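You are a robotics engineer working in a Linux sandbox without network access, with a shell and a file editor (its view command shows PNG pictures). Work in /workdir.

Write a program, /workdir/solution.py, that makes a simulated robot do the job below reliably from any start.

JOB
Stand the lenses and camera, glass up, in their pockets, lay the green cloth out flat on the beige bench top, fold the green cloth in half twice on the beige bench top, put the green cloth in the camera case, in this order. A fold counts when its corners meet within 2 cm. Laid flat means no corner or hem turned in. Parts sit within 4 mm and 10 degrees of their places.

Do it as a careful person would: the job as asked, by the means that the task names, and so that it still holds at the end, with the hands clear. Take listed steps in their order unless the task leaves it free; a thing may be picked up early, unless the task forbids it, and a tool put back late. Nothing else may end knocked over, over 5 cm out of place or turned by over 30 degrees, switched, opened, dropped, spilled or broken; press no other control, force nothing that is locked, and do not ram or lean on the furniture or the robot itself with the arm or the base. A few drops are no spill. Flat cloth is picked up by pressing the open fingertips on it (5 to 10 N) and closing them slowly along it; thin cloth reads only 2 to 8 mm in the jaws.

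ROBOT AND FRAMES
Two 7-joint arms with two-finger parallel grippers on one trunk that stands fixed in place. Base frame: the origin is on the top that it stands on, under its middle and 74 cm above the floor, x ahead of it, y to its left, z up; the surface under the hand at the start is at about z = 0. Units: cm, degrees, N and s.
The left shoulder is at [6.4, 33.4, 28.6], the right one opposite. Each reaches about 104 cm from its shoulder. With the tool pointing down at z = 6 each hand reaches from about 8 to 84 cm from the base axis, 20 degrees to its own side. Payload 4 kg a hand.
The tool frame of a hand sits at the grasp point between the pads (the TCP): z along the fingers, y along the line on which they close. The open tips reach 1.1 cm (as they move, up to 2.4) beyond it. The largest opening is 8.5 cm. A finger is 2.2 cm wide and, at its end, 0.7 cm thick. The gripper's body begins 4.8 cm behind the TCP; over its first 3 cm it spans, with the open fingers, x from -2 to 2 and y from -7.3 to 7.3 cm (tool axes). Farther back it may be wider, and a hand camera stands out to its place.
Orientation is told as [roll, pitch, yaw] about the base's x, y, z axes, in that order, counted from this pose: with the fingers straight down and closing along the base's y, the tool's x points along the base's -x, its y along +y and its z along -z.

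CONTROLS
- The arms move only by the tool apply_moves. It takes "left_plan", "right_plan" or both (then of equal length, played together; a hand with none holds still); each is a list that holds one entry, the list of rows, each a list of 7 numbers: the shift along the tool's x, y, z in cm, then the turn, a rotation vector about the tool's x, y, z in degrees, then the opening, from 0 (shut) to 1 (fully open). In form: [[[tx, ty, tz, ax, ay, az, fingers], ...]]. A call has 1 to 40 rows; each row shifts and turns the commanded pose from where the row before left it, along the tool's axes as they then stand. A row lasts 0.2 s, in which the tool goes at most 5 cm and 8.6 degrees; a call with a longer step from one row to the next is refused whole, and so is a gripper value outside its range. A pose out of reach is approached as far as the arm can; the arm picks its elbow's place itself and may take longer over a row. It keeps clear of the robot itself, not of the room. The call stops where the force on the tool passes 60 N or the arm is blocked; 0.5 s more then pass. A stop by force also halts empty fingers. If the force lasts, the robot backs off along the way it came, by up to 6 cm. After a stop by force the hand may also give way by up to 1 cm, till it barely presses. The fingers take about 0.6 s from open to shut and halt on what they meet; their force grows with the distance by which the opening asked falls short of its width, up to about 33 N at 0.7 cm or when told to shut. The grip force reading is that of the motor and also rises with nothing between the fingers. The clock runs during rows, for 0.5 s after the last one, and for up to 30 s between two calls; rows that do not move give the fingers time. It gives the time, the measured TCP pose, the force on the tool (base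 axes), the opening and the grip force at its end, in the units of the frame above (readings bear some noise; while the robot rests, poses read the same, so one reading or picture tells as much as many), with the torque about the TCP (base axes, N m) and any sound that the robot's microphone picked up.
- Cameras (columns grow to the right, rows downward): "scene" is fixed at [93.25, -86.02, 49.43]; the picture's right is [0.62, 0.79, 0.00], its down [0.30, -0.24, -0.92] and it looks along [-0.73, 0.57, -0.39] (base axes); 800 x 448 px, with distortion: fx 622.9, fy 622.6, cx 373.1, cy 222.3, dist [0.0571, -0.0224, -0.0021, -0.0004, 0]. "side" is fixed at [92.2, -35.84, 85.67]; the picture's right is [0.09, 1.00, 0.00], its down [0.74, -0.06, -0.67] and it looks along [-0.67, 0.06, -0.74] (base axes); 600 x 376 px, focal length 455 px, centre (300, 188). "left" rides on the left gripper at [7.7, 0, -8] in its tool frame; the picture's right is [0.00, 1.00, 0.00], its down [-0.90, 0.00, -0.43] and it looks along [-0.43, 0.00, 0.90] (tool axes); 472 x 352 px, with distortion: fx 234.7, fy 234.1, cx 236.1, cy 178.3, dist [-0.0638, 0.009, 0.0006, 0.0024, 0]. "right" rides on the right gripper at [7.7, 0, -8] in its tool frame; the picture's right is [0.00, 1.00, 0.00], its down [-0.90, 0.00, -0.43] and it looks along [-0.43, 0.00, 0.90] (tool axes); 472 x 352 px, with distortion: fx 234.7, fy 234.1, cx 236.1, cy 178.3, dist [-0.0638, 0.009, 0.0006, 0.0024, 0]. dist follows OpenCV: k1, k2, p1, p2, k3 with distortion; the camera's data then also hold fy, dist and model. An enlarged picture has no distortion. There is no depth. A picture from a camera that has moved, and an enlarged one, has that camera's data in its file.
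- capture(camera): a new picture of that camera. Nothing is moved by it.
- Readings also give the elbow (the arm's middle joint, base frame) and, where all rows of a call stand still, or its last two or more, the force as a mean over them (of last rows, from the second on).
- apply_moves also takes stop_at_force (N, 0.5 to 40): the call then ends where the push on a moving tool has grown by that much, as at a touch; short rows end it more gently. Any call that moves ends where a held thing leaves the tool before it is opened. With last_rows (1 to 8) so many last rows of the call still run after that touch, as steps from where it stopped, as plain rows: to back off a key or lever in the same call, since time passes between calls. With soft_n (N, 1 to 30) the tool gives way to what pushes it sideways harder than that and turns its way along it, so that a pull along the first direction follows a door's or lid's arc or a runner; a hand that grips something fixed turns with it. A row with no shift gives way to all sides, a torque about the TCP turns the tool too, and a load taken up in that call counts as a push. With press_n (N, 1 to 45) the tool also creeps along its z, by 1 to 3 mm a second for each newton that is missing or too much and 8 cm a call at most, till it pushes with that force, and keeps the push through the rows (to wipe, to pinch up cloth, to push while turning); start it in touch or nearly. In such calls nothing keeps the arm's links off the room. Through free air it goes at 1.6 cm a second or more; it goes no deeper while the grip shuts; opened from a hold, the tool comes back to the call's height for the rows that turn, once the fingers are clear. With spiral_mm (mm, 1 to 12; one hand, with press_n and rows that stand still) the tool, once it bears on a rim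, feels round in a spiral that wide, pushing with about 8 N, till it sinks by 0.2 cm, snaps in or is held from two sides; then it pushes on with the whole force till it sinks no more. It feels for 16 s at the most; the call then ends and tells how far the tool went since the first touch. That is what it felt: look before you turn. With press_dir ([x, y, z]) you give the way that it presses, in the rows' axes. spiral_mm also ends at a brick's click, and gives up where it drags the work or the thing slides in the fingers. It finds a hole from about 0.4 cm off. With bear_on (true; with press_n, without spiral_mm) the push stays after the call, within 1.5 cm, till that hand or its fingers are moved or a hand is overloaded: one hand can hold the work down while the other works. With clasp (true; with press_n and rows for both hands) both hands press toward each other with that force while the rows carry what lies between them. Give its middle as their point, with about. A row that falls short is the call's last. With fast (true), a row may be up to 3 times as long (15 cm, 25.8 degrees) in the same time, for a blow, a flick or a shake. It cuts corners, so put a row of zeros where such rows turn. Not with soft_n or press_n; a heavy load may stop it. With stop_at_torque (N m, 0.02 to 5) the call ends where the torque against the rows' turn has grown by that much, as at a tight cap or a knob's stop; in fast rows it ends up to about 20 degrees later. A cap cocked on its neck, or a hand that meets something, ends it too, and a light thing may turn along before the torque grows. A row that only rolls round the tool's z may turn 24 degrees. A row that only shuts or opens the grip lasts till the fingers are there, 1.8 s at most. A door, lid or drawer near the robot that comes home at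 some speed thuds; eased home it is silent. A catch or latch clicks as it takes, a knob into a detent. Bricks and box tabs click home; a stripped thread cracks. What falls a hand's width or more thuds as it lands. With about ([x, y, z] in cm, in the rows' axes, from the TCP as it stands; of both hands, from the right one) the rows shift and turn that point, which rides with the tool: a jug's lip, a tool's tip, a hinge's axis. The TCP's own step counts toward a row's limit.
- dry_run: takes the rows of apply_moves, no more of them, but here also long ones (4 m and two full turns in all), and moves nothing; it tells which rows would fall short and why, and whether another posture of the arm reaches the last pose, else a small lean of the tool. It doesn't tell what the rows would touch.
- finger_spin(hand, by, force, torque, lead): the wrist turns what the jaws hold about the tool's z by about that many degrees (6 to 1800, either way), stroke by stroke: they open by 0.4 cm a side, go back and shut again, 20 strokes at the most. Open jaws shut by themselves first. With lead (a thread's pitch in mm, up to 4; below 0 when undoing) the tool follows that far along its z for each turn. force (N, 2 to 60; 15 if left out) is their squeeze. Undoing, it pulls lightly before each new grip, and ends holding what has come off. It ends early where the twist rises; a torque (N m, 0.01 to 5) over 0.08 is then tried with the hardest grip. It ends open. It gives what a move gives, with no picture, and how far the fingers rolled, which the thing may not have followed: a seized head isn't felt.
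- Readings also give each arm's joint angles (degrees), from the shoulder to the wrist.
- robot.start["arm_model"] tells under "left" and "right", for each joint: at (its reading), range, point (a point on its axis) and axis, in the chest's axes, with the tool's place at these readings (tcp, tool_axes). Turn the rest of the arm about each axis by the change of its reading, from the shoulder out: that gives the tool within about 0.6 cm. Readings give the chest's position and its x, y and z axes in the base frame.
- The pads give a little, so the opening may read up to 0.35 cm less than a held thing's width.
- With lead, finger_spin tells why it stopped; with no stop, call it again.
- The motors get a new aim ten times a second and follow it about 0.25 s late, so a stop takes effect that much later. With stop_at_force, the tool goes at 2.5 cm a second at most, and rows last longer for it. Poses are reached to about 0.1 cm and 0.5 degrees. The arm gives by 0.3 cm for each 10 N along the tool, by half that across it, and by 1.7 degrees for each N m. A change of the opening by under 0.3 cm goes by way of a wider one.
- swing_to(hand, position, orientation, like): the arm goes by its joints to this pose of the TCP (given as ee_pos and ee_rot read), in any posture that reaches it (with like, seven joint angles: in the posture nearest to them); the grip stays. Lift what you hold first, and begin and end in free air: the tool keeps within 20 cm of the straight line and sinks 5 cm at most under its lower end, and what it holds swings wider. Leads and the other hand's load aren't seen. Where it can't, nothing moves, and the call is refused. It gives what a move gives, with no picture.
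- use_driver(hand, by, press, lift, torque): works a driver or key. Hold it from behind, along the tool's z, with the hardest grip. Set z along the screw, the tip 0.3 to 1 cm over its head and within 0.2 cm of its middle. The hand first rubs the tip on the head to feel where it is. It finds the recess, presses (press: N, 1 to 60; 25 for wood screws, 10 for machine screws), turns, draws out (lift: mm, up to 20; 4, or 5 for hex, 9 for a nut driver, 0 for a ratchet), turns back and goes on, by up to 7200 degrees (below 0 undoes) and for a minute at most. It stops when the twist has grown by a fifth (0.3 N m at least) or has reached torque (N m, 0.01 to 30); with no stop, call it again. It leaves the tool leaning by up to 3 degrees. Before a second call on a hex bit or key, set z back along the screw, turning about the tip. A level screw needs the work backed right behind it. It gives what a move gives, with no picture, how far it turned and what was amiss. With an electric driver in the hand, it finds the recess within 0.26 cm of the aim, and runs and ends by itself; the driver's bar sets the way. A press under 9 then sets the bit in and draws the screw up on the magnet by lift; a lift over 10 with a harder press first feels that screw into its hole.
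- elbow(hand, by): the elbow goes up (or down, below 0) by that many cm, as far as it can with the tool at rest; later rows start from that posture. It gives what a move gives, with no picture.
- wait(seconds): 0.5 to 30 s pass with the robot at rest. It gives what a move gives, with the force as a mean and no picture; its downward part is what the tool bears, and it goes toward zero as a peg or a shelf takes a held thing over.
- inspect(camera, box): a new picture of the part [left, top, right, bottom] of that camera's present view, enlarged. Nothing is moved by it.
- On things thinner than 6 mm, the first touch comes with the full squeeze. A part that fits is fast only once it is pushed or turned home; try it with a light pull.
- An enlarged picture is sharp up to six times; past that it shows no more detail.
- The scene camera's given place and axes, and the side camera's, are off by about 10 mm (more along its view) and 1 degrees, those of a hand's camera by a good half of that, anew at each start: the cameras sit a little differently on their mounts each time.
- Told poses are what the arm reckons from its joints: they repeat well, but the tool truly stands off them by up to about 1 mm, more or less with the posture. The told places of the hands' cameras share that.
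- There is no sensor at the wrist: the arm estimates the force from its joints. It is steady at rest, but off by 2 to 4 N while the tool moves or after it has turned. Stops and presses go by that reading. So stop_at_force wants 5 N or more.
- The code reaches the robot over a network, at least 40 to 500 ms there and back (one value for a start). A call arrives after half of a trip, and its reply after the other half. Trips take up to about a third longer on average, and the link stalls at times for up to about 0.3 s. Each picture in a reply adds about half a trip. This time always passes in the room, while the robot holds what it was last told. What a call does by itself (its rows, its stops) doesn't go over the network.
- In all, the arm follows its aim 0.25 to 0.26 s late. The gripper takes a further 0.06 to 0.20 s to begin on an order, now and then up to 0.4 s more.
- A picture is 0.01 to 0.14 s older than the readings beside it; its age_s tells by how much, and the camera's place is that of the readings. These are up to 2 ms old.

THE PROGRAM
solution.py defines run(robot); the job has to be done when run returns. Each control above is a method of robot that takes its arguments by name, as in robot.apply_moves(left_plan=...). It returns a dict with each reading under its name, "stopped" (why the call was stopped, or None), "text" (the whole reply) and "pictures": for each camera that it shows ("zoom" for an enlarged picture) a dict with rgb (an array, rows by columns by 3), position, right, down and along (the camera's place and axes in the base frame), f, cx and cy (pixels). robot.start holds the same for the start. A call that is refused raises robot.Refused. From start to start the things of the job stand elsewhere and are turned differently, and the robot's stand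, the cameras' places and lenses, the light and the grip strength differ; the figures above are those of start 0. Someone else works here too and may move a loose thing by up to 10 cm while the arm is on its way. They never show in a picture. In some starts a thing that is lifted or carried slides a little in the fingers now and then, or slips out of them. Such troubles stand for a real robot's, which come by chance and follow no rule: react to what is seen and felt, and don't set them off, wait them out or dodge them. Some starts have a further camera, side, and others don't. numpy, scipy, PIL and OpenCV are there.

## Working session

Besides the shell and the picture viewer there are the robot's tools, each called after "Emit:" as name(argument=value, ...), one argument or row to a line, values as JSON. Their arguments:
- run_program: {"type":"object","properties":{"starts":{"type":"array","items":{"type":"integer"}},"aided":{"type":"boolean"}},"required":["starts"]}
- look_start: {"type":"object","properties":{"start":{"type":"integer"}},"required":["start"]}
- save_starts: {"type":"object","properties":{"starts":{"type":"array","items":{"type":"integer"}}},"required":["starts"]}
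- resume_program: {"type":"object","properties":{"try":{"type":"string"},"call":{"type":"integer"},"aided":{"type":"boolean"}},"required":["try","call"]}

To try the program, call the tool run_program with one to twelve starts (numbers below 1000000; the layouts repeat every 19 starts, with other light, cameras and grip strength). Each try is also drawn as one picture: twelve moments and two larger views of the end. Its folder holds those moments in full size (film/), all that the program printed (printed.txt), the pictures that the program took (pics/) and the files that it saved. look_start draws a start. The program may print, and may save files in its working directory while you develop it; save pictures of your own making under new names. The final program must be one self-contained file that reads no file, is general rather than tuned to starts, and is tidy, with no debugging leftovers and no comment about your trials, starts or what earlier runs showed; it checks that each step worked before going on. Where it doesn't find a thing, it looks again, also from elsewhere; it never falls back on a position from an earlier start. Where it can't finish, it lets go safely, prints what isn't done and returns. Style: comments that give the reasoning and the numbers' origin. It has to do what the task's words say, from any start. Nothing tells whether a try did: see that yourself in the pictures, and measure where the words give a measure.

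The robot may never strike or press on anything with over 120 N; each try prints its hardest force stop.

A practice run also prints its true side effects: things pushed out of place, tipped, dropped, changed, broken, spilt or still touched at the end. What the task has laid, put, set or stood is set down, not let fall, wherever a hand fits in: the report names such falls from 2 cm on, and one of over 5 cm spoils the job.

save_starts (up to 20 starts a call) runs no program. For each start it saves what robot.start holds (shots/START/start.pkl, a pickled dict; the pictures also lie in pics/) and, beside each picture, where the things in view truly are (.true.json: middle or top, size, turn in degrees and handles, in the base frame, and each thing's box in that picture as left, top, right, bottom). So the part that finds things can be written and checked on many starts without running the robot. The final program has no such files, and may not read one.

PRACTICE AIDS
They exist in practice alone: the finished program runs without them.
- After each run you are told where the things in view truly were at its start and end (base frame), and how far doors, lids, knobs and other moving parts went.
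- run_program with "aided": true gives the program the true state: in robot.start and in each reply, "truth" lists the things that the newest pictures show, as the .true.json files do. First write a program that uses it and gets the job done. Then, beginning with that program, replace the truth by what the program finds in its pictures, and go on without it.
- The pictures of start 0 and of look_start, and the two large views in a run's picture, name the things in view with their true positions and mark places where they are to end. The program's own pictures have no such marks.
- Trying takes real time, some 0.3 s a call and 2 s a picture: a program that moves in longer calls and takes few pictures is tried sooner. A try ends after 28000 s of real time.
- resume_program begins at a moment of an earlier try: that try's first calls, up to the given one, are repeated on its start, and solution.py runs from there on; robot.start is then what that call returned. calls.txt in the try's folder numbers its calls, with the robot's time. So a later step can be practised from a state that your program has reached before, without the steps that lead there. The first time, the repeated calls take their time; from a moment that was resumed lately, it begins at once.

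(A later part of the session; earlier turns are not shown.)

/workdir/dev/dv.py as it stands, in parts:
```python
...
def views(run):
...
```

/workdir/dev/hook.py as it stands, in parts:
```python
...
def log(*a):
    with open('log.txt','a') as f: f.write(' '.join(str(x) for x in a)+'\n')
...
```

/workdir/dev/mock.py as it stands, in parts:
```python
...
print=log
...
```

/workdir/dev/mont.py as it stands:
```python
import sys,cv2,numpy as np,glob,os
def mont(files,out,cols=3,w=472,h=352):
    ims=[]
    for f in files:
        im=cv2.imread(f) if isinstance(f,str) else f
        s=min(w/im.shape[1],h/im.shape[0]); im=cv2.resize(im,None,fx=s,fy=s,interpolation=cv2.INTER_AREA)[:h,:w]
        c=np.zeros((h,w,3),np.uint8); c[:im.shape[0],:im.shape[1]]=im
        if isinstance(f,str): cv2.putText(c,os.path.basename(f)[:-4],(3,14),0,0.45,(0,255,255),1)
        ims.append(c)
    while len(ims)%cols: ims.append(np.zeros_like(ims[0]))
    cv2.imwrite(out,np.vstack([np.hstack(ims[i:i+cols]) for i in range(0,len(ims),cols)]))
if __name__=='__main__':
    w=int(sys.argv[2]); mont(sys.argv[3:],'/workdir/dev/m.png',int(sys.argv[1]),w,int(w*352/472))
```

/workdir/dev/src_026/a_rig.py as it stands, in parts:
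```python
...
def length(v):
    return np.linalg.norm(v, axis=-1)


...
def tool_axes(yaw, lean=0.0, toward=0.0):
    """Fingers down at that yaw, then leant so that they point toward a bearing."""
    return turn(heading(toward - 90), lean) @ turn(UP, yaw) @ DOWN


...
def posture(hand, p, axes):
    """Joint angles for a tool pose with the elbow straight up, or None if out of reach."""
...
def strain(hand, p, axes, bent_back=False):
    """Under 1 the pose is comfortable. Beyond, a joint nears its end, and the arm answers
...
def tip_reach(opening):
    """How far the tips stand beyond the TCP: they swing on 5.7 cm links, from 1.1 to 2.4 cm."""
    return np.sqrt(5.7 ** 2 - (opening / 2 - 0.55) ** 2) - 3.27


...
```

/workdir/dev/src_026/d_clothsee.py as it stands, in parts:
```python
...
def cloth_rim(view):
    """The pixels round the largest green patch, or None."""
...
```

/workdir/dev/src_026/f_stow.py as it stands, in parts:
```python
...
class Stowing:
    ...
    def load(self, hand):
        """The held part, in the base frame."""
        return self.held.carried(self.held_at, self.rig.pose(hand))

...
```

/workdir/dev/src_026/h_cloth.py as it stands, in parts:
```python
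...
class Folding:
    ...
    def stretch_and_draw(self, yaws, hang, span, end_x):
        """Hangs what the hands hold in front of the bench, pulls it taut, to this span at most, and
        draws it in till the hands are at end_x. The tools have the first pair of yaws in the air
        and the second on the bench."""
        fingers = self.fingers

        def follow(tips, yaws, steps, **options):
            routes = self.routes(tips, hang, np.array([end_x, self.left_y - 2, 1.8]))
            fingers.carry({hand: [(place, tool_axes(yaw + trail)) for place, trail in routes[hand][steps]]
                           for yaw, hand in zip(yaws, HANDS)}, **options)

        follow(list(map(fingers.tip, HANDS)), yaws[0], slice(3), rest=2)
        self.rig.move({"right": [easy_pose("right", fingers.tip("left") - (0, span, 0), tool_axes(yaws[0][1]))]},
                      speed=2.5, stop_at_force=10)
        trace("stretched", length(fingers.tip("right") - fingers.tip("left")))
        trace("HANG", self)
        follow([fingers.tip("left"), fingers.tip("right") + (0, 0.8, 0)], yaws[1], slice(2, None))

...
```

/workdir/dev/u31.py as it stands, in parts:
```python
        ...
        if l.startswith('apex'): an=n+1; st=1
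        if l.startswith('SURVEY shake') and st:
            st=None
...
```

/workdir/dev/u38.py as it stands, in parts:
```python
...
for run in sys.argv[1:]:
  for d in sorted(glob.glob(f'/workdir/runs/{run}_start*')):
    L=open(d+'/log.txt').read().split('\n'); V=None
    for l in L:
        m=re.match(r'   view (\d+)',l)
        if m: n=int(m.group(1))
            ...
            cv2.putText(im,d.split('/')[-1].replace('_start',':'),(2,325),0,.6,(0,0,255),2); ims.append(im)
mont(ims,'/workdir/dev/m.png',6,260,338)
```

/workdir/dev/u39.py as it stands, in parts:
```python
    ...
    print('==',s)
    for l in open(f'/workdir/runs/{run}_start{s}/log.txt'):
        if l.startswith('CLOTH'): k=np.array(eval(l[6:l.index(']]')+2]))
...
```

```bash
cd /workdir && cat src/e_scene.py | sed -n 1,200p
```

```text
# ---------------------------------------------------------------- what stands where

class Relief:
    """The heights of everything on the bench, on a raster."""

    LOW, HIGH, STEP = np.array([-15.0, -100.0]), np.array([95.0, 100.0]), 0.2

    def __init__(self, case, parts):
        grid = plane_grid(self.LOW, self.HIGH, self.STEP, 0)
        self.heights = case.height(grid).astype(np.float32)
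        for part in sorted(parts, key=lambda part: np.vstack(part.bodies())[:, 2].max()):
            corners = np.vstack(part.bodies())
            cv2.fillConvexPoly(self.heights, cv2.convexHull(self.cells(corners)[:, ::-1].copy()),
                               corners[:, 2].max())
        self.wall_y = case.board.origin[1] + 63  # on the left, at the bench's end
        self.widened = {}

    def cells(self, points):
        cells = np.round((points[..., :2] - self.LOW) / self.STEP).astype(np.int32)
        return np.clip(cells, 0, np.array(self.heights.shape, np.int32) - 1)

    def room(self, points, margin):
        """How far the lowest of these points is above whatever stands within margin of it."""
        if margin not in self.widened:
            size = 2 * round(margin / self.STEP) + 1
            self.widened[margin] = cv2.dilate(self.heights,
                                              cv2.getStructuringElement(cv2.MORPH_ELLIPSE, (size, size)))
        return (points[:, 2] - self.widened[margin][tuple(self.cells(points).T)]).min()

    def cramped(self, points):
        """Whether any of these points comes near the wall, the trunk or an arm's column."""
        columns = np.array([np.zeros(3), *map(shoulder, HANDS)])
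        return points[:, 1].max() > self.wall_y - 3 or length((points[:, None] - columns)[..., :2]).min() < 8


def posed(points, pose):
    return pose[0] + points @ pose[1].T


def raised(pose, by):
    return pose[0] + by * UP, pose[1]


def low_way(hand, start, end, points, relief, spare):
    """Poses from start to above end, just so high that these points, which ride with the tool,
    pass spare cm over and beside everything. The way bends round the arm's own column."""
    poses = between(hand, start, end, np.linspace(0, 1, 41))
    spokes = np.array([at_height(p - WRIST * axes[:, 2] - shoulder(hand), 0) for p, axes in poses])
    lack = np.maximum(min(length(spokes[0]), length(spokes[-1]), 32) - length(spokes), 0)
    poses = [(p + push, axes) for (p, axes), push in zip(poses, lack[:, None] * unit(spokes))]
    needed = [pose[0][2] + spare - relief.room(posed(points, pose), spare) for pose in poses]
    level = max((z for z, (p, _) in zip(needed, poses) if z > p[2]), default=0)
    return [(at_height(p, max(p[2], z)), axes)
            for z, (p, axes) in zip([level] * 6 + needed[-1:], poses[::8] + poses[-1:])]


class Scene:
    """What is known of the bench, and the ways across it."""

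    def __init__(self, rig):
        self.rig = rig
        self.case = None
        self.parts = {}

    def relief(self, without=None):
        return Relief(self.case, [part for name, part in self.parts.items() if name != without])

    def travel(self, hand, pose, opening=FULL_OPENING, other_stays=False):
        """Takes the empty hand to a pose, or as far above it as clears everything by 1.6 cm. The other
        arm makes way if it has to and its fingers are open."""
        rig, other = self.rig, OTHER[hand]
        if length(rig.pose(hand)[0] - pose[0]) + length(turn_between(rig.pose(hand)[1], pose[1])) < 1:
            return
        points = np.vstack([hand_skin(opening), hand_skin(round(rig.width(hand), 1))])
        relief = self.relief()
        p, axes = rig.pose(hand)
        way = [(p, axes)]
        if axes[2, 0] > 0.5 and axes[:, 2] @ unit(at_height(p - shoulder(hand), 0)) > 0.6:
            # A wrist that is bent back comes forward the way it went.
            way += low_way(hand, way[0], easy_pose(hand, p, tool_axes(easy_yaw(hand, p))), points, relief, 1.6)
        way += low_way(hand, way[-1], pose, points, relief, 1.6)
        if rig.opening[other] > 0 and not other_stays:
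            balls = arm_balls(other, *rig.pose(other), rig.width(other))
            if min(clearance(arm_balls(hand, *step, opening), balls) for step in way[2:]) < 2:
                self.park(other, other_stays=True)
        rig.glide({hand: way[1:2] + [(*step, opening) for step in way[2:]]}, rest=1)
        rig.raise_elbow(hand)

    def park(self, hand, other_stays=False):
        """Takes a hand to its own side, out of the other's way and sight."""
        y = self.case.origin[1]
        p = np.array([33, max(y + 50, 40) if hand == "left" else min(y - 45, -35), 36.0])
        self.travel(hand, (p, tool_axes(easy_yaw(hand, p))), other_stays=other_stays)

    def look_at(self, hand, target, distance, slant=0.0, toward=0.0, twist=0.0, points=None):
        self.travel(hand, viewpoint(hand, target, distance, slant, toward, twist))
        return self.rig.look(hand, points)

    def get_bearings(self):
        """Unwinds the wrists, finds the case, and calibrates each hand's camera on its foam."""
        rig = self.rig
        rig.swing("right", np.array([40, -45, 40.0]), tool_axes(180))
        rig.swing("left", np.array([43, 12, 40.0]), tool_axes(180))
        self.case = self.search_case("left")
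        for hand in ("right", "left"):
            self.park(OTHER[hand])
            for _ in range(3):
                if self.calibrate(hand):
                    break
                self.case = self.search_case(hand)
            else:
                raise Trouble(f"the {hand} camera's pictures of the case don't agree")

    def search_case(self, hand):
        first = 12 if self.case is None else self.case.origin[1]
        for y in (first, first - 15, first + 15):
            self.rig.glide({hand: [easy_pose(hand, np.array([43, y, 37.6]), tool_axes(180))]}, rest=1)
            case = find_case(self.rig.look(hand))
            if case:
                return case
        raise Trouble("the case isn't to be seen")

    def calibrate(self, hand):
        rig, strip = self.rig, self.case.strip()
        outward = bearing(strip.mean(axis=0) - shoulder(hand))
        views, pad_views = [], []
        for way in ((25, 22, outward + 90, -70), (34, 0, 0, 0), (25, 22, outward - 90, 70)):
            self.travel(hand, viewpoint(hand, strip.mean(axis=0), *way), 4.0)
            views.append(rig.look(hand, strip))
            pad_views.append(rig.look(hand, posed(box_points([0, 0, 0.5], [1.2, 3.8, 2.0]), rig.pose(hand))))
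        rig.mount[hand][:] = 0
        case, share = fit_case(views, [find_strip(view, self.case) for view in views],
                               mounts=[rig.mount[hand]], pad_views=pad_views)
        trace("calibrated", hand, case.pose, share, rig.mount[hand])
        if share < 0.6:
            rig.mount[hand][:] = 0
            return False
        self.case = case
        return True

    def seat(self, name):
        """The part as it stands in its pocket."""
        return Part(name, self.case.pocket(name) + SHAPES[name][1] / 2 * UP, self.case.axes)

    def seated(self, name):
        """Whether the part was last seen in its pocket, inside the job's 4 mm and 10 degrees."""
        part = self.parts.get(name)
        return part is not None and length(part.middle - self.seat(name).middle) < 0.35 and part.tilt < 8

    def follow_case(self, case):
        """Takes a new measure of the case; what sits in its pockets has gone along."""
        seated = list(filter(self.seated, SHAPES))
        case.board = self.case.board
        self.case = case
        self.parts.update({name: self.seat(name) for name in seated})

    def measure_case(self, hand):
        """Finds the case again from above, also if it was moved. The grip stays."""
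        rig = self.rig
        for enough in (0.87, 0.8, 0.7):  # the long sides alone make up 0.77
            strip = self.case.strip()
            self.travel(hand, viewpoint(hand, strip.mean(axis=0), 27, 15, 180), rig.opening[hand])
            view = rig.look(hand, strip)
            case, share = max((fit_case([view], [guess], self.parts.values())
                               for guess in (self.case, find_strip(view, self.case))), key=lambda fit: fit[1])
            trace("case", case.pose, share)
            if share > enough:
                return self.follow_case(case)
            self.follow_case(self.search_case(hand))
        raise Trouble("the pockets aren't to be seen")

    def check_pockets(self, hand):
        """Measures the parts believed to be in their pockets, and forgets those that aren't there."""
        self.rig.move({hand: [(*raised(self.rig.pose(hand), 2), FULL_OPENING)]})
        self.measure_case(hand)
        for name in list(filter(self.seated, SHAPES)):
            seat = self.seat(name)
            view = self.rig.look(hand, box_points(seat.middle + UP, 3.0))
            # Held upright and at the seat's height, one that leans or stands high shows off to one side.
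            self.parts[name], share = refit_part(
                seat, view, self.hiding(view, seat),
                lambda part: 10 * np.r_[part.middle[2] - seat.middle[2], 2 * part.axis[:2]],
                all_round(0.15), (0.15, 0.12))
            trace("pocket", name, self.parts[name].middle - seat.middle, self.parts[name].tilt, share)
            if share < 0.72 or not self.seated(name):
                del self.parts[name]

    def hiding(self, view, part):
        """A mask of where the fingers, nearer parts or a pocket's walls hide this part."""
        distance = length(part.middle - view.eye)
        mask = view.fingers() | view.cover(
            body for other in self.parts.values() for body in other.bodies()
            if other.name != part.name and length(other.middle - view.eye) < distance)
        if within(self.case.to_own(part.middle), *Case.FOAM):
            points = part.to_base(1.15 * skin(part.name, 0.3)[0])
            if points[:, 2].min() < Case.FOAM_Z - 1:
                mask |= 1 - view.cover([points[points[:, 2] > Case.FOAM_Z + 0.3]])
        return mask
```

```bash
cd /workdir/dev && cat > u40.py <<'E'
# apex views of first shake-outs, contrast-enhanced, with the outcome
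from dv import *
import glob,re
ims=[]
for run in sys.argv[1:]:
  for d in sorted(glob.glob(f'/workdir/runs/{run}_start*')):
    V=None; a=None
    for l in open(d+'/log.txt'):
        m=re.match(r'   view (\d+)',l)
        if m: n=int(m.group(1))
        if l.startswith('apex'): a=n
        if l.startswith('stretched'): S=float(l.split()[1])
        if l.startswith('CLOTH'): k=np.array(eval(l[6:l.index(']]')+2])); op=float(l.split(']]')[1].split()[1])
        if l.startswith('SURVEY shake') and a:
            V=V or views(d.split('/')[-1]); v=V[a]; r=cloth_rim(v); lo,hi=r.min(0),r.max(0); h=(hi-lo).max()/2+4; c=(lo+hi)/2; Z=260/(2*h)
            g=np.log(v.smooth[...,1]); g=g-cv2.GaussianBlur(g,(0,0),5); im=np.clip(128+1500*g,0,255).astype(np.uint8)
            im=cv2.cvtColor(cv2.warpAffine(im,np.array([[Z,0,130-Z*c[0]],[0,Z,130-Z*c[1]]]),(260,260),flags=cv2.INTER_CUBIC),cv2.COLOR_GRAY2BGR)[25:235]
            side=np.sort(length(k[:,None]-k),axis=1)[:,1].min()
            cv2.putText(im,d[-3:]+' S%.0f o%.2f s%.1f'%(S,op,side),(2,15),0,.55,(0,0,255),2); ims.append((side,im)); a=None
ims.sort(key=lambda t:-t[0])
mont([i for _,i in ims],'/workdir/dev/m.png',6,260,210)
E
python3 u40.py 025 026
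```

```text
(no output)
```

View /workdir/dev/m.png

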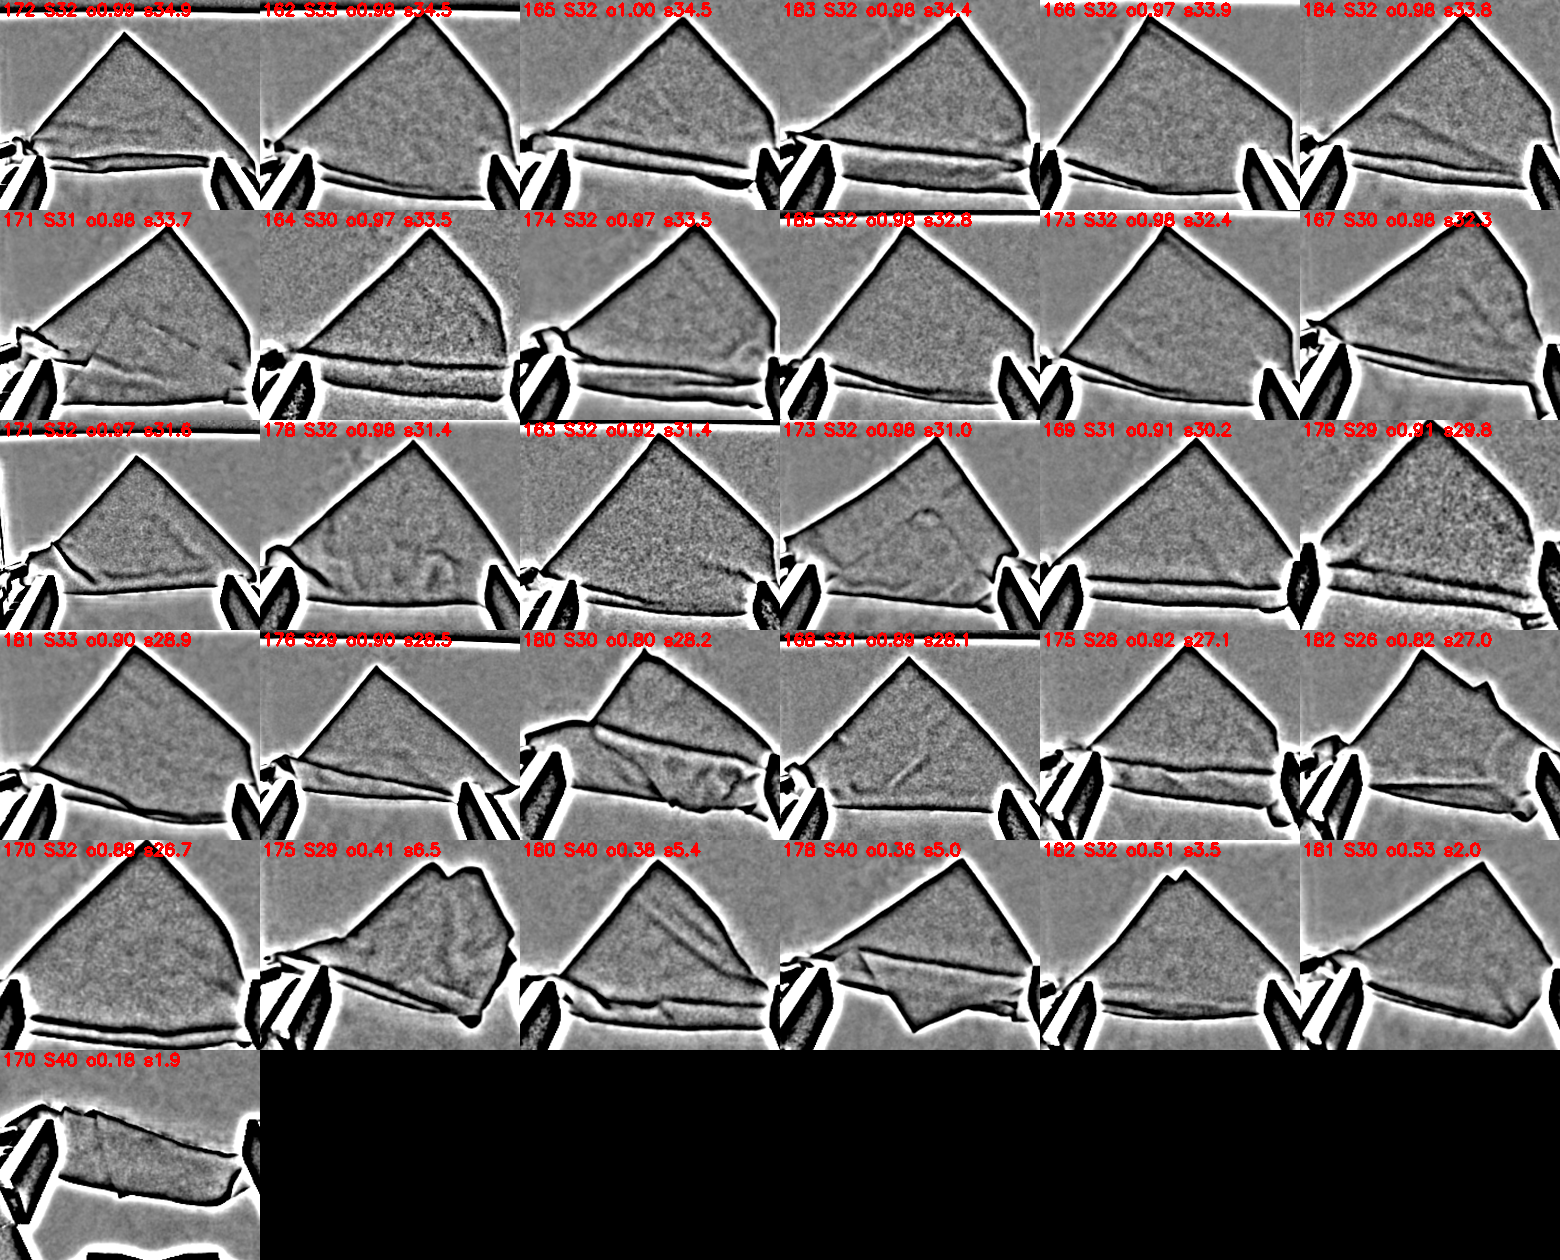

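```bash
cd /workdir/dev && cat > u41.py <<'E'
import glob,numpy as np,re
from scipy.integrate import solve_bvp
for d in sorted(glob.glob('/workdir/runs/02[4-6]_start*')):
    st=0;b=None;e=None
    for l in open(d+'/log.txt'):
        if l.startswith('SURVEY'): st=int(l.split()[3])
        if l.startswith('beyond'): b=l.split()[1:3]
        if l.startswith('CLAMP') and st==0: e=float(l[7:].split()[0]); continue
        if l.startswith('CLOTH') and e:
            k=np.array(eval(l[6:l.index(']]')+2])); t=k[k[:,0].argmax()]
            print(d[-3:],'edge',e,'w %.1f ext %.1f'%tuple(map(float,b)),'tip',round(t[0]-57.5,1),t[2],end=' | '); e=None
print()
for d in sorted(glob.glob('/workdir/runs/0[012]*_start*/log.txt')):
    for l in open(d):
        if l.startswith('CLOTH [['):
            k=np.array(eval(l[6:l.index(']]')+2])); op=float(l.split(']]')[1].split()[1])
            f=k[np.argsort(-k[:,0])[:2]]
            if op>.85 and f[1,0]>57.0 and f[0,0]>58.3 and f[:,2].max()<2: print(d[14:27],f.tolist())
def el(L,lam,tri):
    def f(s,y):
        w=(L-s+.05) if tri else 1+0*s; V=(L-s)**2/2 if tri else L-s
        return np.vstack([y[1]/w,-V*np.cos(y[0])/lam**3,np.cos(y[0]),-np.sin(y[0])])
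    s=np.linspace(0,L,40); r=solve_bvp(f,lambda a,b:[a[0],b[1],a[2],a[3]],s,np.zeros((4,40)))
    return np.degrees(r.y[0,-1]).round(),r.y[2,-1].round(1),r.y[3,-1].round(1)
for lam in(1.2,1.5,1.8):
    print(lam,'tri',[(L,*map(float,el(L,lam,1))) for L in(2.5,3,3.5,4)],'\n   rect',[(L,*map(float,el(L,lam,0))) for L in(1.5,2,2.5,3)])
E
python3 u41.py; cat mk.sh; sed -n 1,80p mock.py
```

```text
143 edge 57.2 w 3.1 ext 2.0 tip 2.3 -1.7 | 143 edge 57.2 w 2.5 ext 2.6 tip 2.4 0.0 | 144 edge 57.2 w 2.8 ext 1.9 tip 2.1 -1.4 | 144 edge 57.2 w 3.0 ext 2.3 tip 2.5 -1.4 | 144 edge 57.2 w 2.9 ext 2.7 tip 2.8 -0.7 | 145 edge 57.4 w 2.7 ext 2.0 tip 2.3 -1.3 | 145 edge 57.4 w 2.8 ext 2.5 tip 2.6 -0.8 | 146 edge 57.4 w 3.2 ext 2.2 tip 2.7 -1.5 | 146 edge 57.4 w 2.8 ext 2.7 tip 2.9 -0.3 | 147 edge 57.2 w 2.4 ext 2.4 tip 2.2 -0.2 | 147 edge 57.2 w 3.2 ext 2.4 tip 2.4 -1.0 | 148 edge 57.4 w 3.0 ext 1.8 tip 2.3 -1.8 | 148 edge 57.4 w 2.7 ext 2.3 tip 2.5 -1.0 | 149 edge 57.2 w 2.8 ext 2.0 tip 1.9 -0.1 | 149 edge 57.2 w 2.6 ext 2.7 tip 2.6 0.0 | 150 edge 57.4 w 2.7 ext 2.3 tip 2.4 -0.6 | 150 edge 57.4 w 2.9 ext 2.6 tip 2.9 -0.8 | 150 edge 57.4 w 2.9 ext 2.5 tip 2.7 -0.7 | 151 edge 57.4 w 3.0 ext 2.0 tip 2.1 -1.9 | 152 edge 57.2 w 2.9 ext 2.7 tip 2.6 -0.4 | 155 edge 57.4 w 2.7 ext 2.6 tip 2.5 -0.4 | 155 edge 57.4 w 2.5 ext 2.2 tip 2.3 -0.8 | 162 edge 57.4 w 3.4 ext 1.5 tip 2.2 -2.4 | 163 edge 57.4 w 3.2 ext 1.7 tip 2.2 -2.1 | 164 edge 57.4 w 3.3 ext 2.3 tip 2.8 -1.6 | 165 edge 57.4 w 3.4 ext 2.2 tip 2.7 -1.8 | 166 edge 57.2 w 3.0 ext 1.8 tip 1.9 -2.1 | 167 edge 57.2 w 3.4 ext 2.5 tip 2.8 -1.3 | 168 edge 57.4 w 3.1 ext 2.8 tip 3.0 -0.7 | 169 edge 57.4 w 3.4 ext 2.1 tip 2.7 -2.0 | 170 edge 57.2 w 3.1 ext 2.5 tip 2.6 -1.2 | 178 edge 57.4 w 3.1 ext 2.7 tip 2.8 -0.8 | 179 edge 57.2 w 3.3 ext 1.9 tip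 2.3 -1.9 | 180 edge 57.2 w 3.4 ext 3.2 tip 3.1 -0.1 | 171 edge 57.2 w 3.5 ext 2.3 tip 2.4 -2.2 | 171 edge 57.2 w 2.9 ext 2.9 tip 2.6 -0.2 | 172 edge 57.2 w 2.8 ext 1.8 tip 2.1 -1.7 | 173 edge 57.4 w 3.0 ext 1.7 tip 2.1 -2.0 | 173 edge 57.4 w 3.2 ext 2.8 tip 3.2 -1.3 | 174 edge 57.4 w 3.2 ext 1.9 tip 2.5 -1.9 | 175 edge 57.4 w 4.0 ext 1.2 tip 2.2 -3.2 | 176 edge 57.4 w 2.7 ext 2.7 tip 2.8 -0.5 | 181 edge 57.4 w 3.2 ext 1.9 tip 2.4 -1.9 | 181 edge 57.4 w 4.1 ext 2.4 tip 3.0 -2.0 | 182 edge 57.4 w 3.8 ext 2.8 tip 3.0 -0.8 | 182 edge 57.4 w 3.3 ext 3.5 tip 3.6 -0.6 | 183 edge 57.4 w 3.0 ext 2.3 tip 2.7 -1.4 | 184 edge 57.2 w 3.0 ext 2.1 tip 2.4 -1.6 | 185 edge 57.4 w 2.6 ext 1.9 tip 2.3 -1.3 | 
1.2 tri [(2.5, 26.0, 2.3, -0.8), (3, 41.0, 2.5, -1.5), (3.5, 55.0, 2.5, -2.3), (4, 67.0, 2.3, -3.0)] 
   rect [(1.5, 18.0, 1.5, -0.4), (2, 38.0, 1.7, -0.9), (2.5, 57.0, 1.7, -1.7), (3, 72.0, 1.6, -2.4)]
1.5 tri [(2.5, 14.0, 2.5, -0.5), (3, 24.0, 2.8, -0.9), (3.5, 35.0, 3.1, -1.5), (4, 47.0, 3.1, -2.3)] 
   rect [(1.5, 9.0, 1.5, -0.2), (2, 22.0, 1.9, -0.6), (2.5, 38.0, 2.2, -1.2), (3, 54.0, 2.2, -1.9)]
1.8 tri [(2.5, 8.0, 2.5, -0.3), (3, 14.0, 2.9, -0.6), (3.5, 22.0, 3.3, -1.0), (4, 31.0, 3.6, -1.6)] 
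   rect [(1.5, 6.0, 1.5, -0.1), (2, 13.0, 2.0, -0.3), (2.5, 24.0, 2.4, -0.8), (3, 38.0, 2.6, -1.4)]
#!/bin/bash
# mk.sh "CY LAY" "CY LAY" [from-pattern]
export OMP_NUM_THREADS=1; cd /workdir/dev
(python3 mock.py $1 v >/tmp/m0.txt 2>&1) & (python3 mock.py $2 v >/tmp/m1.txt 2>&1); wait
for f in /tmp/m0.txt /tmp/m1.txt; do grep -v "^   #" $f | sed -E 's/^take.*\} /take /; s/np.float64//g; s/array//g' | cut -c1-260 | grep -v "^pinch\|^tail\|^apex\|^HELD\|^stret\|^take\|^beyond\|^clamp\|roll" | sed '/SURVEY pack/q' | sed -n "/${3:-SURVEY}/,\$p"; echo; done
# kinematic stand-in: checks that the cloth code runs, and its strain / clearance along every row
import sys,os; os.chdir('/tmp')
src=open('/workdir/solution.py').read(); exec(compile(src,'solution.py','exec'))
import builtins; P=builtins.print
CY=float(sys.argv[1]); LAY=int(sys.argv[2]); layout=lambda:LAY
def log(*a):
    if str(a[0]).startswith(('EXC','Look','VARI','END','SURV','The','Not','All')) or len(sys.argv)>3: P(*a[:4] if a[0]=='SURVEY' else a)
print=log
class R:
    class Refused(Exception): pass
    def __init__(s):
        s.p={'left':(np.array([33,41,36.]),tool_axes(190)),'right':(np.array([33,-54,36.]),tool_axes(140))}; s.w={h:8.5 for h in HANDS}
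        pic=dict(rgb=np.zeros((352,472,3),np.uint8),f=235,cx=236,cy=176); s.pics={'left':pic,'right':pic,'zoom':pic}; s.start=s.st(); s.n=0
    def st(s):
        d=dict(stopped=None,text='',clock=0,pictures=s.pics)
        for h in HANDS: d.update({h+'_ee_pos':s.p[h][0],h+'_ee_rot':Rotation.from_matrix(s.p[h][1]@DOWN).as_euler('xyz',degrees=True),h+'_width':max(s.w[h],.25),h+'_force':np.zeros(3),h+'_elbow':[0,0,99],h+'_joint angles':[0]*7,h+'_gripper_force':30})
        return d
    def capture(s,**k): return s.st()
    inspect=capture
    def apply_moves(s,**k):
        n=len(next(v for a,v in k.items() if a.endswith('plan'))[0]); worst={h:0 for h in HANDS}; gap=99; room=99; s.n+=1; q={}
        for i in range(n):
            for h in HANDS:
                if h+'_plan' in k:
                    r=np.array(k[h+'_plan'][0][i]); p,a=s.p[h]; assert length(r[:3])<=5 and length(r[3:6])<=8.6,r
                    s.p[h]=p+a@r[:3],a@turn(r[3:6],length(r[3:6])); s.w[h]=r[6]*8.5
                    if strain(h,*s.p[h])>worst[h]: worst[h]=strain(h,*s.p[h]); q[h]=(s.p[h][0].round(),np.round(posture(h,*s.p[h])) if worst[h]<9 else None)
                    pts=posed(hand_skin(round(s.w[h],1)),s.p[h]); room=min(room,REL.room(pts+99*np.outer(pts[:,0]>58,UP),0.2))
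            B=[arm_balls(h,*s.p[h],s.w[h]) for h in HANDS]; G=length(B[0][0][:,None]-B[1][0])-B[0][1][:,None]-B[1][1]
            if G.min()<gap: gap=G.min(); i0,i1=np.unravel_index(G.argmin(),G.shape); where=(int(i0),B[0][0][i0].round(),int(i1),B[1][0][i1].round(),s.p['left'][0].round(),lean_and_yaw(s.p['left'][1])[0].round())
        for h in HANDS:
            if h+'_plan' in k and s.w[h]==0 and abs(sum(r[5] for r in k[h+'_plan'][0]))>60: P('  roll',s.n,h,round(sum(r[5] for r in k[h+'_plan'][0])))
        if max(worst.values())>1.02 or gap<2 or room<-0.1:
            import traceback
            P('  !',s.n,[f.name for f in traceback.extract_stack()[3:-4]][-4:],{h:(round(w,2),*q[h]) for h,w in worst.items() if w>1.02},'gap %.1f room %.1f'%(gap,room),where if gap<2 else '')
        return s.st()
Rig.look=_look
def gb(self):
    global REL
    self.case=Case(36.5,CY,0); self.parts={n:self.seat(n) for n in SHAPES}; REL=self.relief()
Scene.get_bearings=gb; Scene.check_pockets=Scene.measure_case=lambda s,h:s.travel(h,viewpoint(h,s.case.strip().mean(0),27,15,180)); Stowing.run=lambda s:None
front_edge=lambda *a:57.5
Outline.shift_in=lambda *a:np.zeros(3)
class FV:
    size=np.array([9999,9999])
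    def on_plane(s,r,z): return np.c_[r-200,np.zeros(len(r))]
def poly(c):
    c=np.array(c,float)[:,:2]; return Outline(FV(),np.vstack([np.linspace(a,b,int(length(b-a)*10),endpoint=False) for a,b in zip(c,np.roll(c,-1,0))])+200)
S=dict(n=0,poly=[(15,CY-70),(30,CY-72),(40,CY-60),(22,CY-56)])
_rel=Fingers.release
def rel(self,hands,*a,**k):
    l,r=self.tip('left'),self.tip('right'); u=unit(at_height(r-l,0)); w=np.cross(UP,u); S['n']+=1; n=S['n']; m=(l+r)/2
    if len(hands)==1 and n>1: m=r; u=heading(-90); w=heading(0)
    W,D=(35.1,33) if n==2 else (35.1,35.1) if n<4 else (35.1,17.4) if n==4 else (17.4,17.2)
    if n not in(5,6): S['poly']=[l,r,l+20*u+27*w] if n==1 else [m+a*W/2*u+(b*D-1.6)*w for a,b in ((-1,0),(1,0),(1,1),(-1,1))]
    _rel(self,hands,*a,**k)
Fingers.release=rel
_see=Folding.see; Folding.outline_in=lambda *a:None
def see(self,hand,m,d):
    _see(self,hand,m,d)
    if hand=='left': t=self.fingers.tip('right'); return poly([t,t+(21,4,0),t+(27,12,0),t+(18,15,0)])
    return poly(S['poly'])
Folding.see=see
if hasattr(Fingers,'slide'):
    _sl=Fingers.slide
    def sl(self,o,spot,across,shift,turned):
        _sl(self,o,spot,across,shift,turned); S['poly']=[spot+shift+turn(UP,turned)@(at_height(q,0)-spot) for q in S['poly']]
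    Fingers.slide=sl
    def cb(self,hand,*a):
        y=self.left_y; S['poly']=[(38.5,y),(38.5,y-17.5),(56,y-17.5),(56,y)]
        return np.array([56,y-17.5*(hand=='right'),0])
    Folding.corner_below=cb
Folding.spin=False; _j=Folding.judge
def jj(self,o):
    s=_j(self,o); self.forced=True; return s
Folding.judge=jj
if hasattr(Fingers,'turn_round'):
    _tr=Fingers.turn_round
    def tr(self,o,g): _tr(self,o,g); S['poly']=[g+24.8*heading(45+90*k) for k in range(4)]; S['n']=3
    Fingers.turn_round=tr
```

```bash
cd /workdir/dev && cat > u42.py <<'E'
from dv import *
import pickle,glob
st=pickle.load(open(sorted(glob.glob('/workdir/shots/*/start.pkl'))[0],'rb'))
m=st['arm_model']['right']; print([j['range'] for j in (m['joints'] if 'joints' in m else m.values()) if isinstance(j,dict)] if not isinstance(m,list) else m)
def cp(tip,yaw,lean,tow,op):
    a=tool_axes(yaw,lean,tow); s=-np.sign(a[2,1]); return tip-a@(0,s*op/2,tip_reach(op)),a
for hand,y,tow,yaw in(('left',-26,-105,165),('right',-55,103,13),('right',-55,103,193),('right',-55,115,25),('right',-50,103,13),('right',-55,230,140)):
    print(hand,y,tow,yaw)
    for lean,op,z in((55,8.5,-3),(46,8.5,-3),(40,8.5,-3),(46,0,0),(36,0,0)):
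        p,a=cp(np.array([59,y,z]),yaw,lean,tow,op); q=posture(hand,p,a); print('  ',lean,op,round(strain(hand,p,a),2),None if q is None else q.round())
E
python3 u42.py
```

```text
[]
left -26 -105 165
   55 8.5 0.76 [ 31.  83.   0.  36. -64.  61.  17.]
   46 8.5 0.82 [ 34.  81.   0.  32. -51.  60.   5.]
   40 8.5 0.91 [ 36.  82.   0.  27. -43.  62.  -3.]
   46 0 0.71 [ 31.  78.   0.  39. -53.  61.  10.]
   36 0 0.81 [ 35.  77.   0.  33. -39.  62.  -3.]
right -55 103 13
   55 8.5 9.0 None
   46 8.5 1.06 [ -36.   83.    0.   29.  -29.  104. -129.]
   40 8.5 1.04 [ -34.   76.    0.   41.  -26.   94. -127.]
   46 0 9.0 None
   36 0 1.06 [ -36.   77.    0.   33.  -23.   98. -129.]
right -55 103 193
   55 8.5 9.0 None
   46 8.5 0.88 [-36.  83.   0.  29. -29. 104.  51.]
   40 8.5 0.68 [-34.  76.   0.  41. -26.  94.  53.]
   46 0 9.0 None
   36 0 0.82 [-36.  77.   0.  33. -23.  98.  51.]
right -55 115 25
   55 8.5 9.0 None
   46 8.5 9.0 None
   40 8.5 1.0 [ -32.   81.    0.   29.  -21.  104. -122.]
   46 0 9.0 None
   36 0 1.16 [ -33.   86.    0.   12.  -20.  112. -124.]
right -50 103 13
   55 8.5 1.07 [ -35.   86.    0.   27.  -36.  109. -131.]
   46 8.5 1.05 [ -32.   77.    0.   43.  -30.   95. -128.]
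   40 8.5 1.04 [ -31.   72.    0.   52.  -28.   87. -127.]
   46 0 1.07 [ -35.   82.    0.   29.  -30.  104. -130.]
   36 0 1.05 [ -32.   72.    0.   46.  -24.   90. -129.]
right -55 230 140
   55 8.5 0.73 [ -3.  81.   0.  40.  41.  97. -46.]
   46 8.5 0.52 [ -6.  74.   0.  51.  37.  86. -47.]
   40 8.5 0.4 [ -8.  70.   0.  57.  34.  79. -46.]
   46 0 0.66 [ -3.  77.   0.  42.  35.  93. -45.]
   36 0 0.47 [ -6.  69.   0.  53.  30.  81. -45.]
```

```bash
cd /workdir/dev && python3 - <<'E'
import pickle,glob
st=pickle.load(open(sorted(glob.glob('/workdir/shots/*/start.pkl'))[0],'rb'))
m=st['arm_model']['right']; print(str(m)[:1500])
E
```

```text
{'at': [42.98, 24.41, 85.6, 97.94, -24.68, 80.91, -133.74], 'range': [[-175.0, 175.0], [-126.0, 126.0], [-175.0, 175.0], [2.0, 145.0], [-175.0, 175.0], [-117.0, 117.0], [-175.0, 175.0]], 'point': [[6.0, -33.0, -12.83], [6.37, -33.39, 0.0], [13.16, -27.93, 19.16], [19.91, -21.57, 38.06], [34.52, -36.03, 34.52], [41.76, -43.58, 32.85], [41.78, -43.58, 16.11]], 'axis': [[0.0, 0.0, 1.0], [-0.6818, 0.7316, 0.0], [-0.3024, -0.2818, -0.9106], [0.6119, 0.6751, -0.4121], [-0.6821, 0.7142, 0.1572], [0.7232, 0.6906, 0.0003], [-0.0008, 0.0004, 1.0]], 'slides': [False, False, False, False, False, False, False], 'tcp': [41.8, -43.58, 1.9], 'tool_axes': [[-1.0, 0.001, -0.0008], [0.001, 1.0, -0.0004], [0.0008, -0.0004, -1.0]]}
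```

```bash
cd /workdir && cat src/f_stow.py
```

```text
# ---------------------------------------------------------------- standing the parts in their pockets

Grip = collections.namedtuple("Grip", "pose width spin slant")
Shift = collections.namedtuple("Shift", "cost hand part grip opening goal goal_pose bent_back")


def follow(pose, old, new):
    """The tool pose that stands to the part new as pose stands to old."""
    if old.name == CAMERA:
        turned = new.axes @ old.axes.T
    else:  # a lens is the same all round
        turned = turn(np.cross(old.axis, new.axis), np.degrees(np.arccos(min(old.axis @ new.axis, 1))))
    return new.middle + turned @ (pose[0] - old.middle), turned @ pose[1]


def grips(part):
    """The ways to hold a part across its axis: spun about it, and slanted from it."""
    if part.name == CAMERA:
        spins = np.arange(0, 360, 90)
    else:
        spins = bearing(part.axes[2]) + np.arange(0, 360, 15)  # the first closes level
    for spin in spins:
        width = 2 * (CAMERA_HALF_LENGTH if part.name == CAMERA and spin % 180 else part.radius)
        for slant in (0, 12, -12, 24, -24, 50, 56, 62, 90, -90, 145):
            own = turn(UP, spin) @ turn([0, 1, 0], slant) @ DOWN
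            cos, sin = abs(own[2, 2]), abs(own[2, 0])
            # The axis crosses the pads at depth under the glass; the tips reach on beyond it.
            if abs(slant) < 30:  # the pads' corners stay 0.35 cm off the foam once it is seated
                beyond = 0.8
                depth = min(Case.POCKET_Z + part.height - Case.FOAM_Z - 0.35, 2.6) - beyond * cos - 1.1 * sin
            else:  # and 0.3 cm off the bench while it lies
                beyond = np.clip((part.radius - 0.3 - 1.1 * cos) / sin, 0.3, 1.0)
                depth = part.height / 2 - 0.2
            p = (part.height / 2 - depth) * UP + (beyond - tip_reach(width)) * own[:, 2]
            yield Grip((part.to_base(p), part.axes @ own), width, spin, slant)


def pose_cost(hand, pose, opening, relief, bent_back=False):
    """Small for an easy pose with room all round the hand, 100 or more for an impossible one."""
    load = strain(hand, *pose, bent_back)
    if load > 1.05:
        return 100.0
    points = posed(hand_skin(opening), pose)
    if relief.room(points, 0.2) < 0.15 or relief.cramped(points):
        return 100.0
    return (2 * load + 60 * max(load - 0.92, 0) + 4 * (relief.room(points, 0.6) < 0.15)
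            + 1.5 * (relief.room(points, 1.2) < 0.15))


class Stowing:
    """Stands the lenses and the camera in their pockets."""

    def __init__(self, scene):
        self.scene, self.rig = scene, scene.rig
        self.failures = collections.Counter()
        self.held = self.held_at = None  # the part in the fingers, and the tool's pose when it was there

    def run(self):
        scene, shift, focus = self.scene, None, None
        for _ in range(16):  # four parts, each stood up first, and as many tries again
            try:
                if focus is not None:
                    let_go(self.rig)
                if shift and (focus is not None or scene.seated(shift.part.name)):
                    scene.check_pockets(shift.hand)
                if len(scene.parts) < len(SHAPES):
                    self.search(shift.goal.middle if shift and focus is None else focus)
                focus = None
                shifts = [self.plan(part) for name, part in scene.parts.items() if not scene.seated(name)]
                if not any(shifts):
                    return
                # Far pockets first, so that nothing is carried over a filled one.
                shift = min(filter(None, shifts),
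                            key=lambda shift: shift.cost + 3 * list(SHAPES).index(shift.part.name))
                self.carry_out(shift)
            except Trouble as trouble:
                print(f"Looking again: {trouble}")
                focus = at_height(self.rig.pose(shift.hand if shift else "left")[0], 2)
                scene.parts = {name: part for name, part in scene.parts.items() if scene.seated(name)}
                if shift:
                    self.failures[shift.part.name, shift.hand, shift.grip.slant] += 1

    def search(self, focus):
        """Looks for the missing parts: round focus if given, beside the case, then farther off."""
        scene = self.scene
        spots = [scene.case.to_base([x, y, 2]) for x, y in ((4, 22), (2, 0), (0, 42), (2, -25), (-14, 15))]
        for spot in spots if focus is None else [focus, *spots]:
            hand = "left" if spot[1] > -20 else "right"
            scene.park(OTHER[hand])
            views = [scene.look_at(hand, spot, 33, 24, toward, twist)
                     for toward, twist in ((-80, 50), (180, 0), (80, -50))]
            missing = [name for name in SHAPES if name not in scene.parts]
            scene.parts.update(find_parts(missing, views, scene.case, (max(spot[0] - 26, 8), spot[1] - 20),
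                                          (58, spot[1] + 20), scene.parts.values()))
            trace("found", {name: (part.middle, round(part.tilt)) for name, part in scene.parts.items()})
            if len(scene.parts) == len(SHAPES):
                return

    def plan(self, part):
        """The best way to take a part to its pocket; failing that, to put it on a free spot in a
        handier pose; or None."""
        case, relief = self.scene.case, self.scene.relief(without=part.name)
        picks = []
        for hand, grip in itertools.product(HANDS, grips(part)):
            cost, opening = min((pose_cost(hand, grip.pose, grip.width + spare, relief) + fine, grip.width + spare)
                                for spare, fine in ((2.2, 0), (1.2, 1)))
            if cost < 100:
                cost += abs(grip.slant) / 8 + 4 * self.failures[part.name, hand, grip.slant]
                picks.append((cost, hand, grip, opening))
        picks.sort(key=lambda pick: pick[0])

        def shift(pick, spot, yaw, pitch):
            cost, hand, grip, opening = pick
            axes = turn(UP, yaw) @ turn([0, 1, 0], pitch) @ DOWN
            held = part.carried(grip.pose, (np.zeros(3), axes))
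            goal = Part(part.name, spot - UP * (skin(part.name, 0.6)[0] @ held.axes[2]).min(), held.axes)
            pose = goal.middle - held.middle, axes
            cost += pose_cost(hand, pose, grip.width + 1.2, relief, pitch > 30) + length(spot - part.middle) / 15
            # One that has to lie is handiest with its glass away from the robot.
            cost += (goal.tilt > 45) * (30 - 10 * goal.axis[0])
            return Shift(cost, hand, part, grip, opening, goal, pose, bool(pitch > 30))

        shifts = [shift(pick, case.pocket(part.name), case.pose[2] + pick[2].spin + yaw, pick[2].slant)
                  for pick in picks if abs(pick[2].slant) < 30
                  for yaw in range(0, 360, 180 if part.name == CAMERA else 20)]
        if all(option.cost >= 100 for option in shifts):
            shifts = [shift(pick, spot, easy_yaw(pick[1], spot) + yaw, pitch)
                      for spot in self.free_spots(relief) for pick in picks[:10]
                      for pitch in pick[2].slant - np.array([-90, 0, 90]) if -30 < pitch < 65
                      for yaw in ((0,) if pitch > 30 else (-90, -45, 0, 45, 90))]
        return min((option for option in shifts if option.cost < 100), key=lambda option: option.cost,
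                   default=None)

    def free_spots(self, relief):
        """Level spots in and beside the case, with room for the hand round them."""
        case = self.scene.case
        for spot in case.to_base(plane_grid((-3, -21), (13, 34), 3.0, 0).reshape(-1, 3)):
            ground = case.height(spot + circle(2.9, 0, 12))
            spot[2] = ground.max()
            if np.ptp(ground) == 0 and relief.room(spot[None], 4.6) > -1.0 and spot[0] < 50:
                yield spot

    def carry_out(self, shift):
        scene, rig, hand, goal = self.scene, self.rig, shift.hand, shift.goal
        trace("shift", goal.name, hand, shift.cost, shift.grip.slant, shift.opening, goal.middle)
        scene.park(OTHER[hand])
        self.pick_up(shift)
        del scene.parts[goal.name]
        if shift.bent_back:
            self.carry(hand, (shift.goal_pose[0], tool_axes(easy_yaw(hand, goal.middle))))
        if within(scene.case.to_own(goal.middle), *Case.FOAM):
            goal = self.insert(shift)
        else:
            self.carry(hand, shift.goal_pose)
            if self.lower(hand, goal, 0.0) > 1.0:
                raise Trouble(f"something is in the way of the {goal.name}")
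        rig.move({hand: [(*rig.pose(hand), rig.width(hand) + 1.3)]}, speed=4, rest=1)
        rig.move({hand: [raised(rig.pose(hand), 4.5)]}, speed=8)
        scene.parts[goal.name] = goal

    def load(self, hand):
        """The held part, in the base frame."""
        return self.held.carried(self.held_at, self.rig.pose(hand))

    def pick_up(self, shift):
        """Takes a last look from just above the part and grips it."""
        scene, rig, hand, part = self.scene, self.rig, shift.hand, shift.part
        scene.travel(hand, raised(shift.grip.pose, 3.0), shift.opening)
        view = rig.look(hand, box_points(part.middle, 3.2))
        seen, share = refit_part(part, view, scene.hiding(view, part), on_support(scene.case), all_round(0.35))
        trace("close", seen.middle, seen.middle - part.middle, seen.tilt, share)
        if share < 0.65 or seen.axis @ part.axis < 0.9:
            raise Trouble(f"the {part.name} isn't where it was")
        pose = follow(shift.grip.pose, part, seen)
        rig.glide({hand: [(at_height(pose[0], rig.pose(hand)[0][2] - 0.5), pose[1]), pose]},
                  speed=2.5, stop_at_force=9)
        rig.move({hand: [(*pose, shift.grip.width - 1.2)]}, speed=4, rest=2)
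        if not -0.6 < rig.width(hand) - shift.grip.width < 0.25:
            raise Trouble(f"the fingers didn't close on the {part.name}")
        self.held, self.held_at = seen, pose

    def carry(self, hand, pose):
        """Takes the held part to above a pose. Carried low, it falls little if it slips."""
        rig = self.rig
        p, axes = rig.pose(hand)
        points = np.vstack([hand_skin(round(rig.width(hand), 1)), (np.vstack(self.load(hand).bodies()) - p) @ axes])
        rig.glide({hand: low_way(hand, (p, axes), pose, points, self.scene.relief(), 1.4)}, speed=12, rest=1)
        rig.raise_elbow(hand)

    def measure_held(self, hand):
        """Finds where the part really is in the fingers. It can slide and swivel between the pads,
        mostly downward, but stays midway between them and square to them."""
        held = self.load(hand)
        view = self.rig.look(hand, box_points(held.middle, 3.2))
        across = view.tool[1][:, 1]
        level = np.cross(across, UP)

        def pads(part):
            off = part.middle - held.middle
            return [3 * off @ across, 2 * off @ level, 0.5 * off[2], 6 * part.axis @ across]

        starts = [np.r_[side * level - down * UP, swivel * across] for down in (0, 0.4, 0.8, 1.3)
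                  for side, swivel in ((0, 0), (0, -1.2), (0, 1.2), (0.4, 0), (-0.4, 0))]
        seen, share = refit_part(held, view, view.fingers(), pads, starts)
        trace("held", seen.middle, seen.middle - held.middle, seen.tilt, share)
        if share < 0.6:
            raise Trouble(f"the {held.name} has turned in the fingers")
        self.held, self.held_at = seen, view.tool

    def lower(self, hand, goal, depth):
        """Lowers the held part to goal, which lies in a hole of that depth, till it meets something.
        Gives how far (cm) it stays above."""
        rig = self.rig
        self.measure_held(hand)
        pose = follow(rig.pose(hand), self.held, goal)
        mouth = raised(pose, depth + 0.5)
        rig.glide({hand: [raised(mouth, max(rig.pose(hand)[0][2] - mouth[0][2], 0)), mouth]}, speed=6, rest=1)
        rig.move({hand: [raised(pose, -0.1)]}, speed=2, stop_at_force=9)
        if rig.width(hand) < rig.opening[hand] + 0.5:
            raise Trouble(f"the {goal.name} has slipped out")
        if depth and abs(rig.pose(hand)[0][2] - pose[0][2] - depth) < 0.4:  # it sits on the rim
            rig.move({hand: [rig.pose(hand)]}, press_n=9, spiral_mm=3, press_dir=(-pose[1][2]).tolist())
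        trace("short", rig.pose(hand)[0][2] - pose[0][2])
        return rig.pose(hand)[0][2] - pose[0][2]

    def insert(self, shift):
        """Stands the held part in its pocket. Both are measured from one posture just before, so
        that the arm's errors cancel."""
        scene, rig, hand = self.scene, self.rig, shift.hand
        planned_for = scene.case.origin, scene.case.axes

        def goal():
            return shift.goal.carried(planned_for, (scene.case.origin, scene.case.axes))

        for _ in range(3):
            self.carry(hand, follow(shift.goal_pose, shift.goal, goal()))
            case, share = fit_case([rig.look(hand)], [scene.case], [self.load(hand), *scene.parts.values()])
            trace("case near", case.pose, share)
            if share > 0.8 and length(case.pocket(shift.part.name) - scene.case.pocket(shift.part.name)) < 0.6:
                scene.follow_case(case)
                if self.lower(hand, goal(), Case.FOAM_Z - Case.POCKET_Z) < 0.6:
                    return goal()
            rig.move({hand: [raised(rig.pose(hand), 8)]}, speed=6)
            scene.measure_case(hand)
        raise Trouble(f"the {shift.part.name} doesn't go into its pocket")


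def let_go(rig):
    """Lowers whatever a hand holds till it rests, opens the hand and lifts it clear."""
    for hand in HANDS:
        p, axes = rig.pose(hand)
        if rig.width(hand) > rig.opening[hand] + 0.5:
            rig.move({hand: [(at_height(p, 2.0), axes)]}, speed=2.5, stop_at_force=7)
        if rig.opening[hand] < FULL_OPENING:
            rig.move({hand: [(*rig.pose(hand), min(rig.width(hand) + 1.5, FULL_OPENING))]}, speed=4, rest=1)
            rig.move({hand: [raised(rig.pose(hand), 8)]}, speed=10)
```

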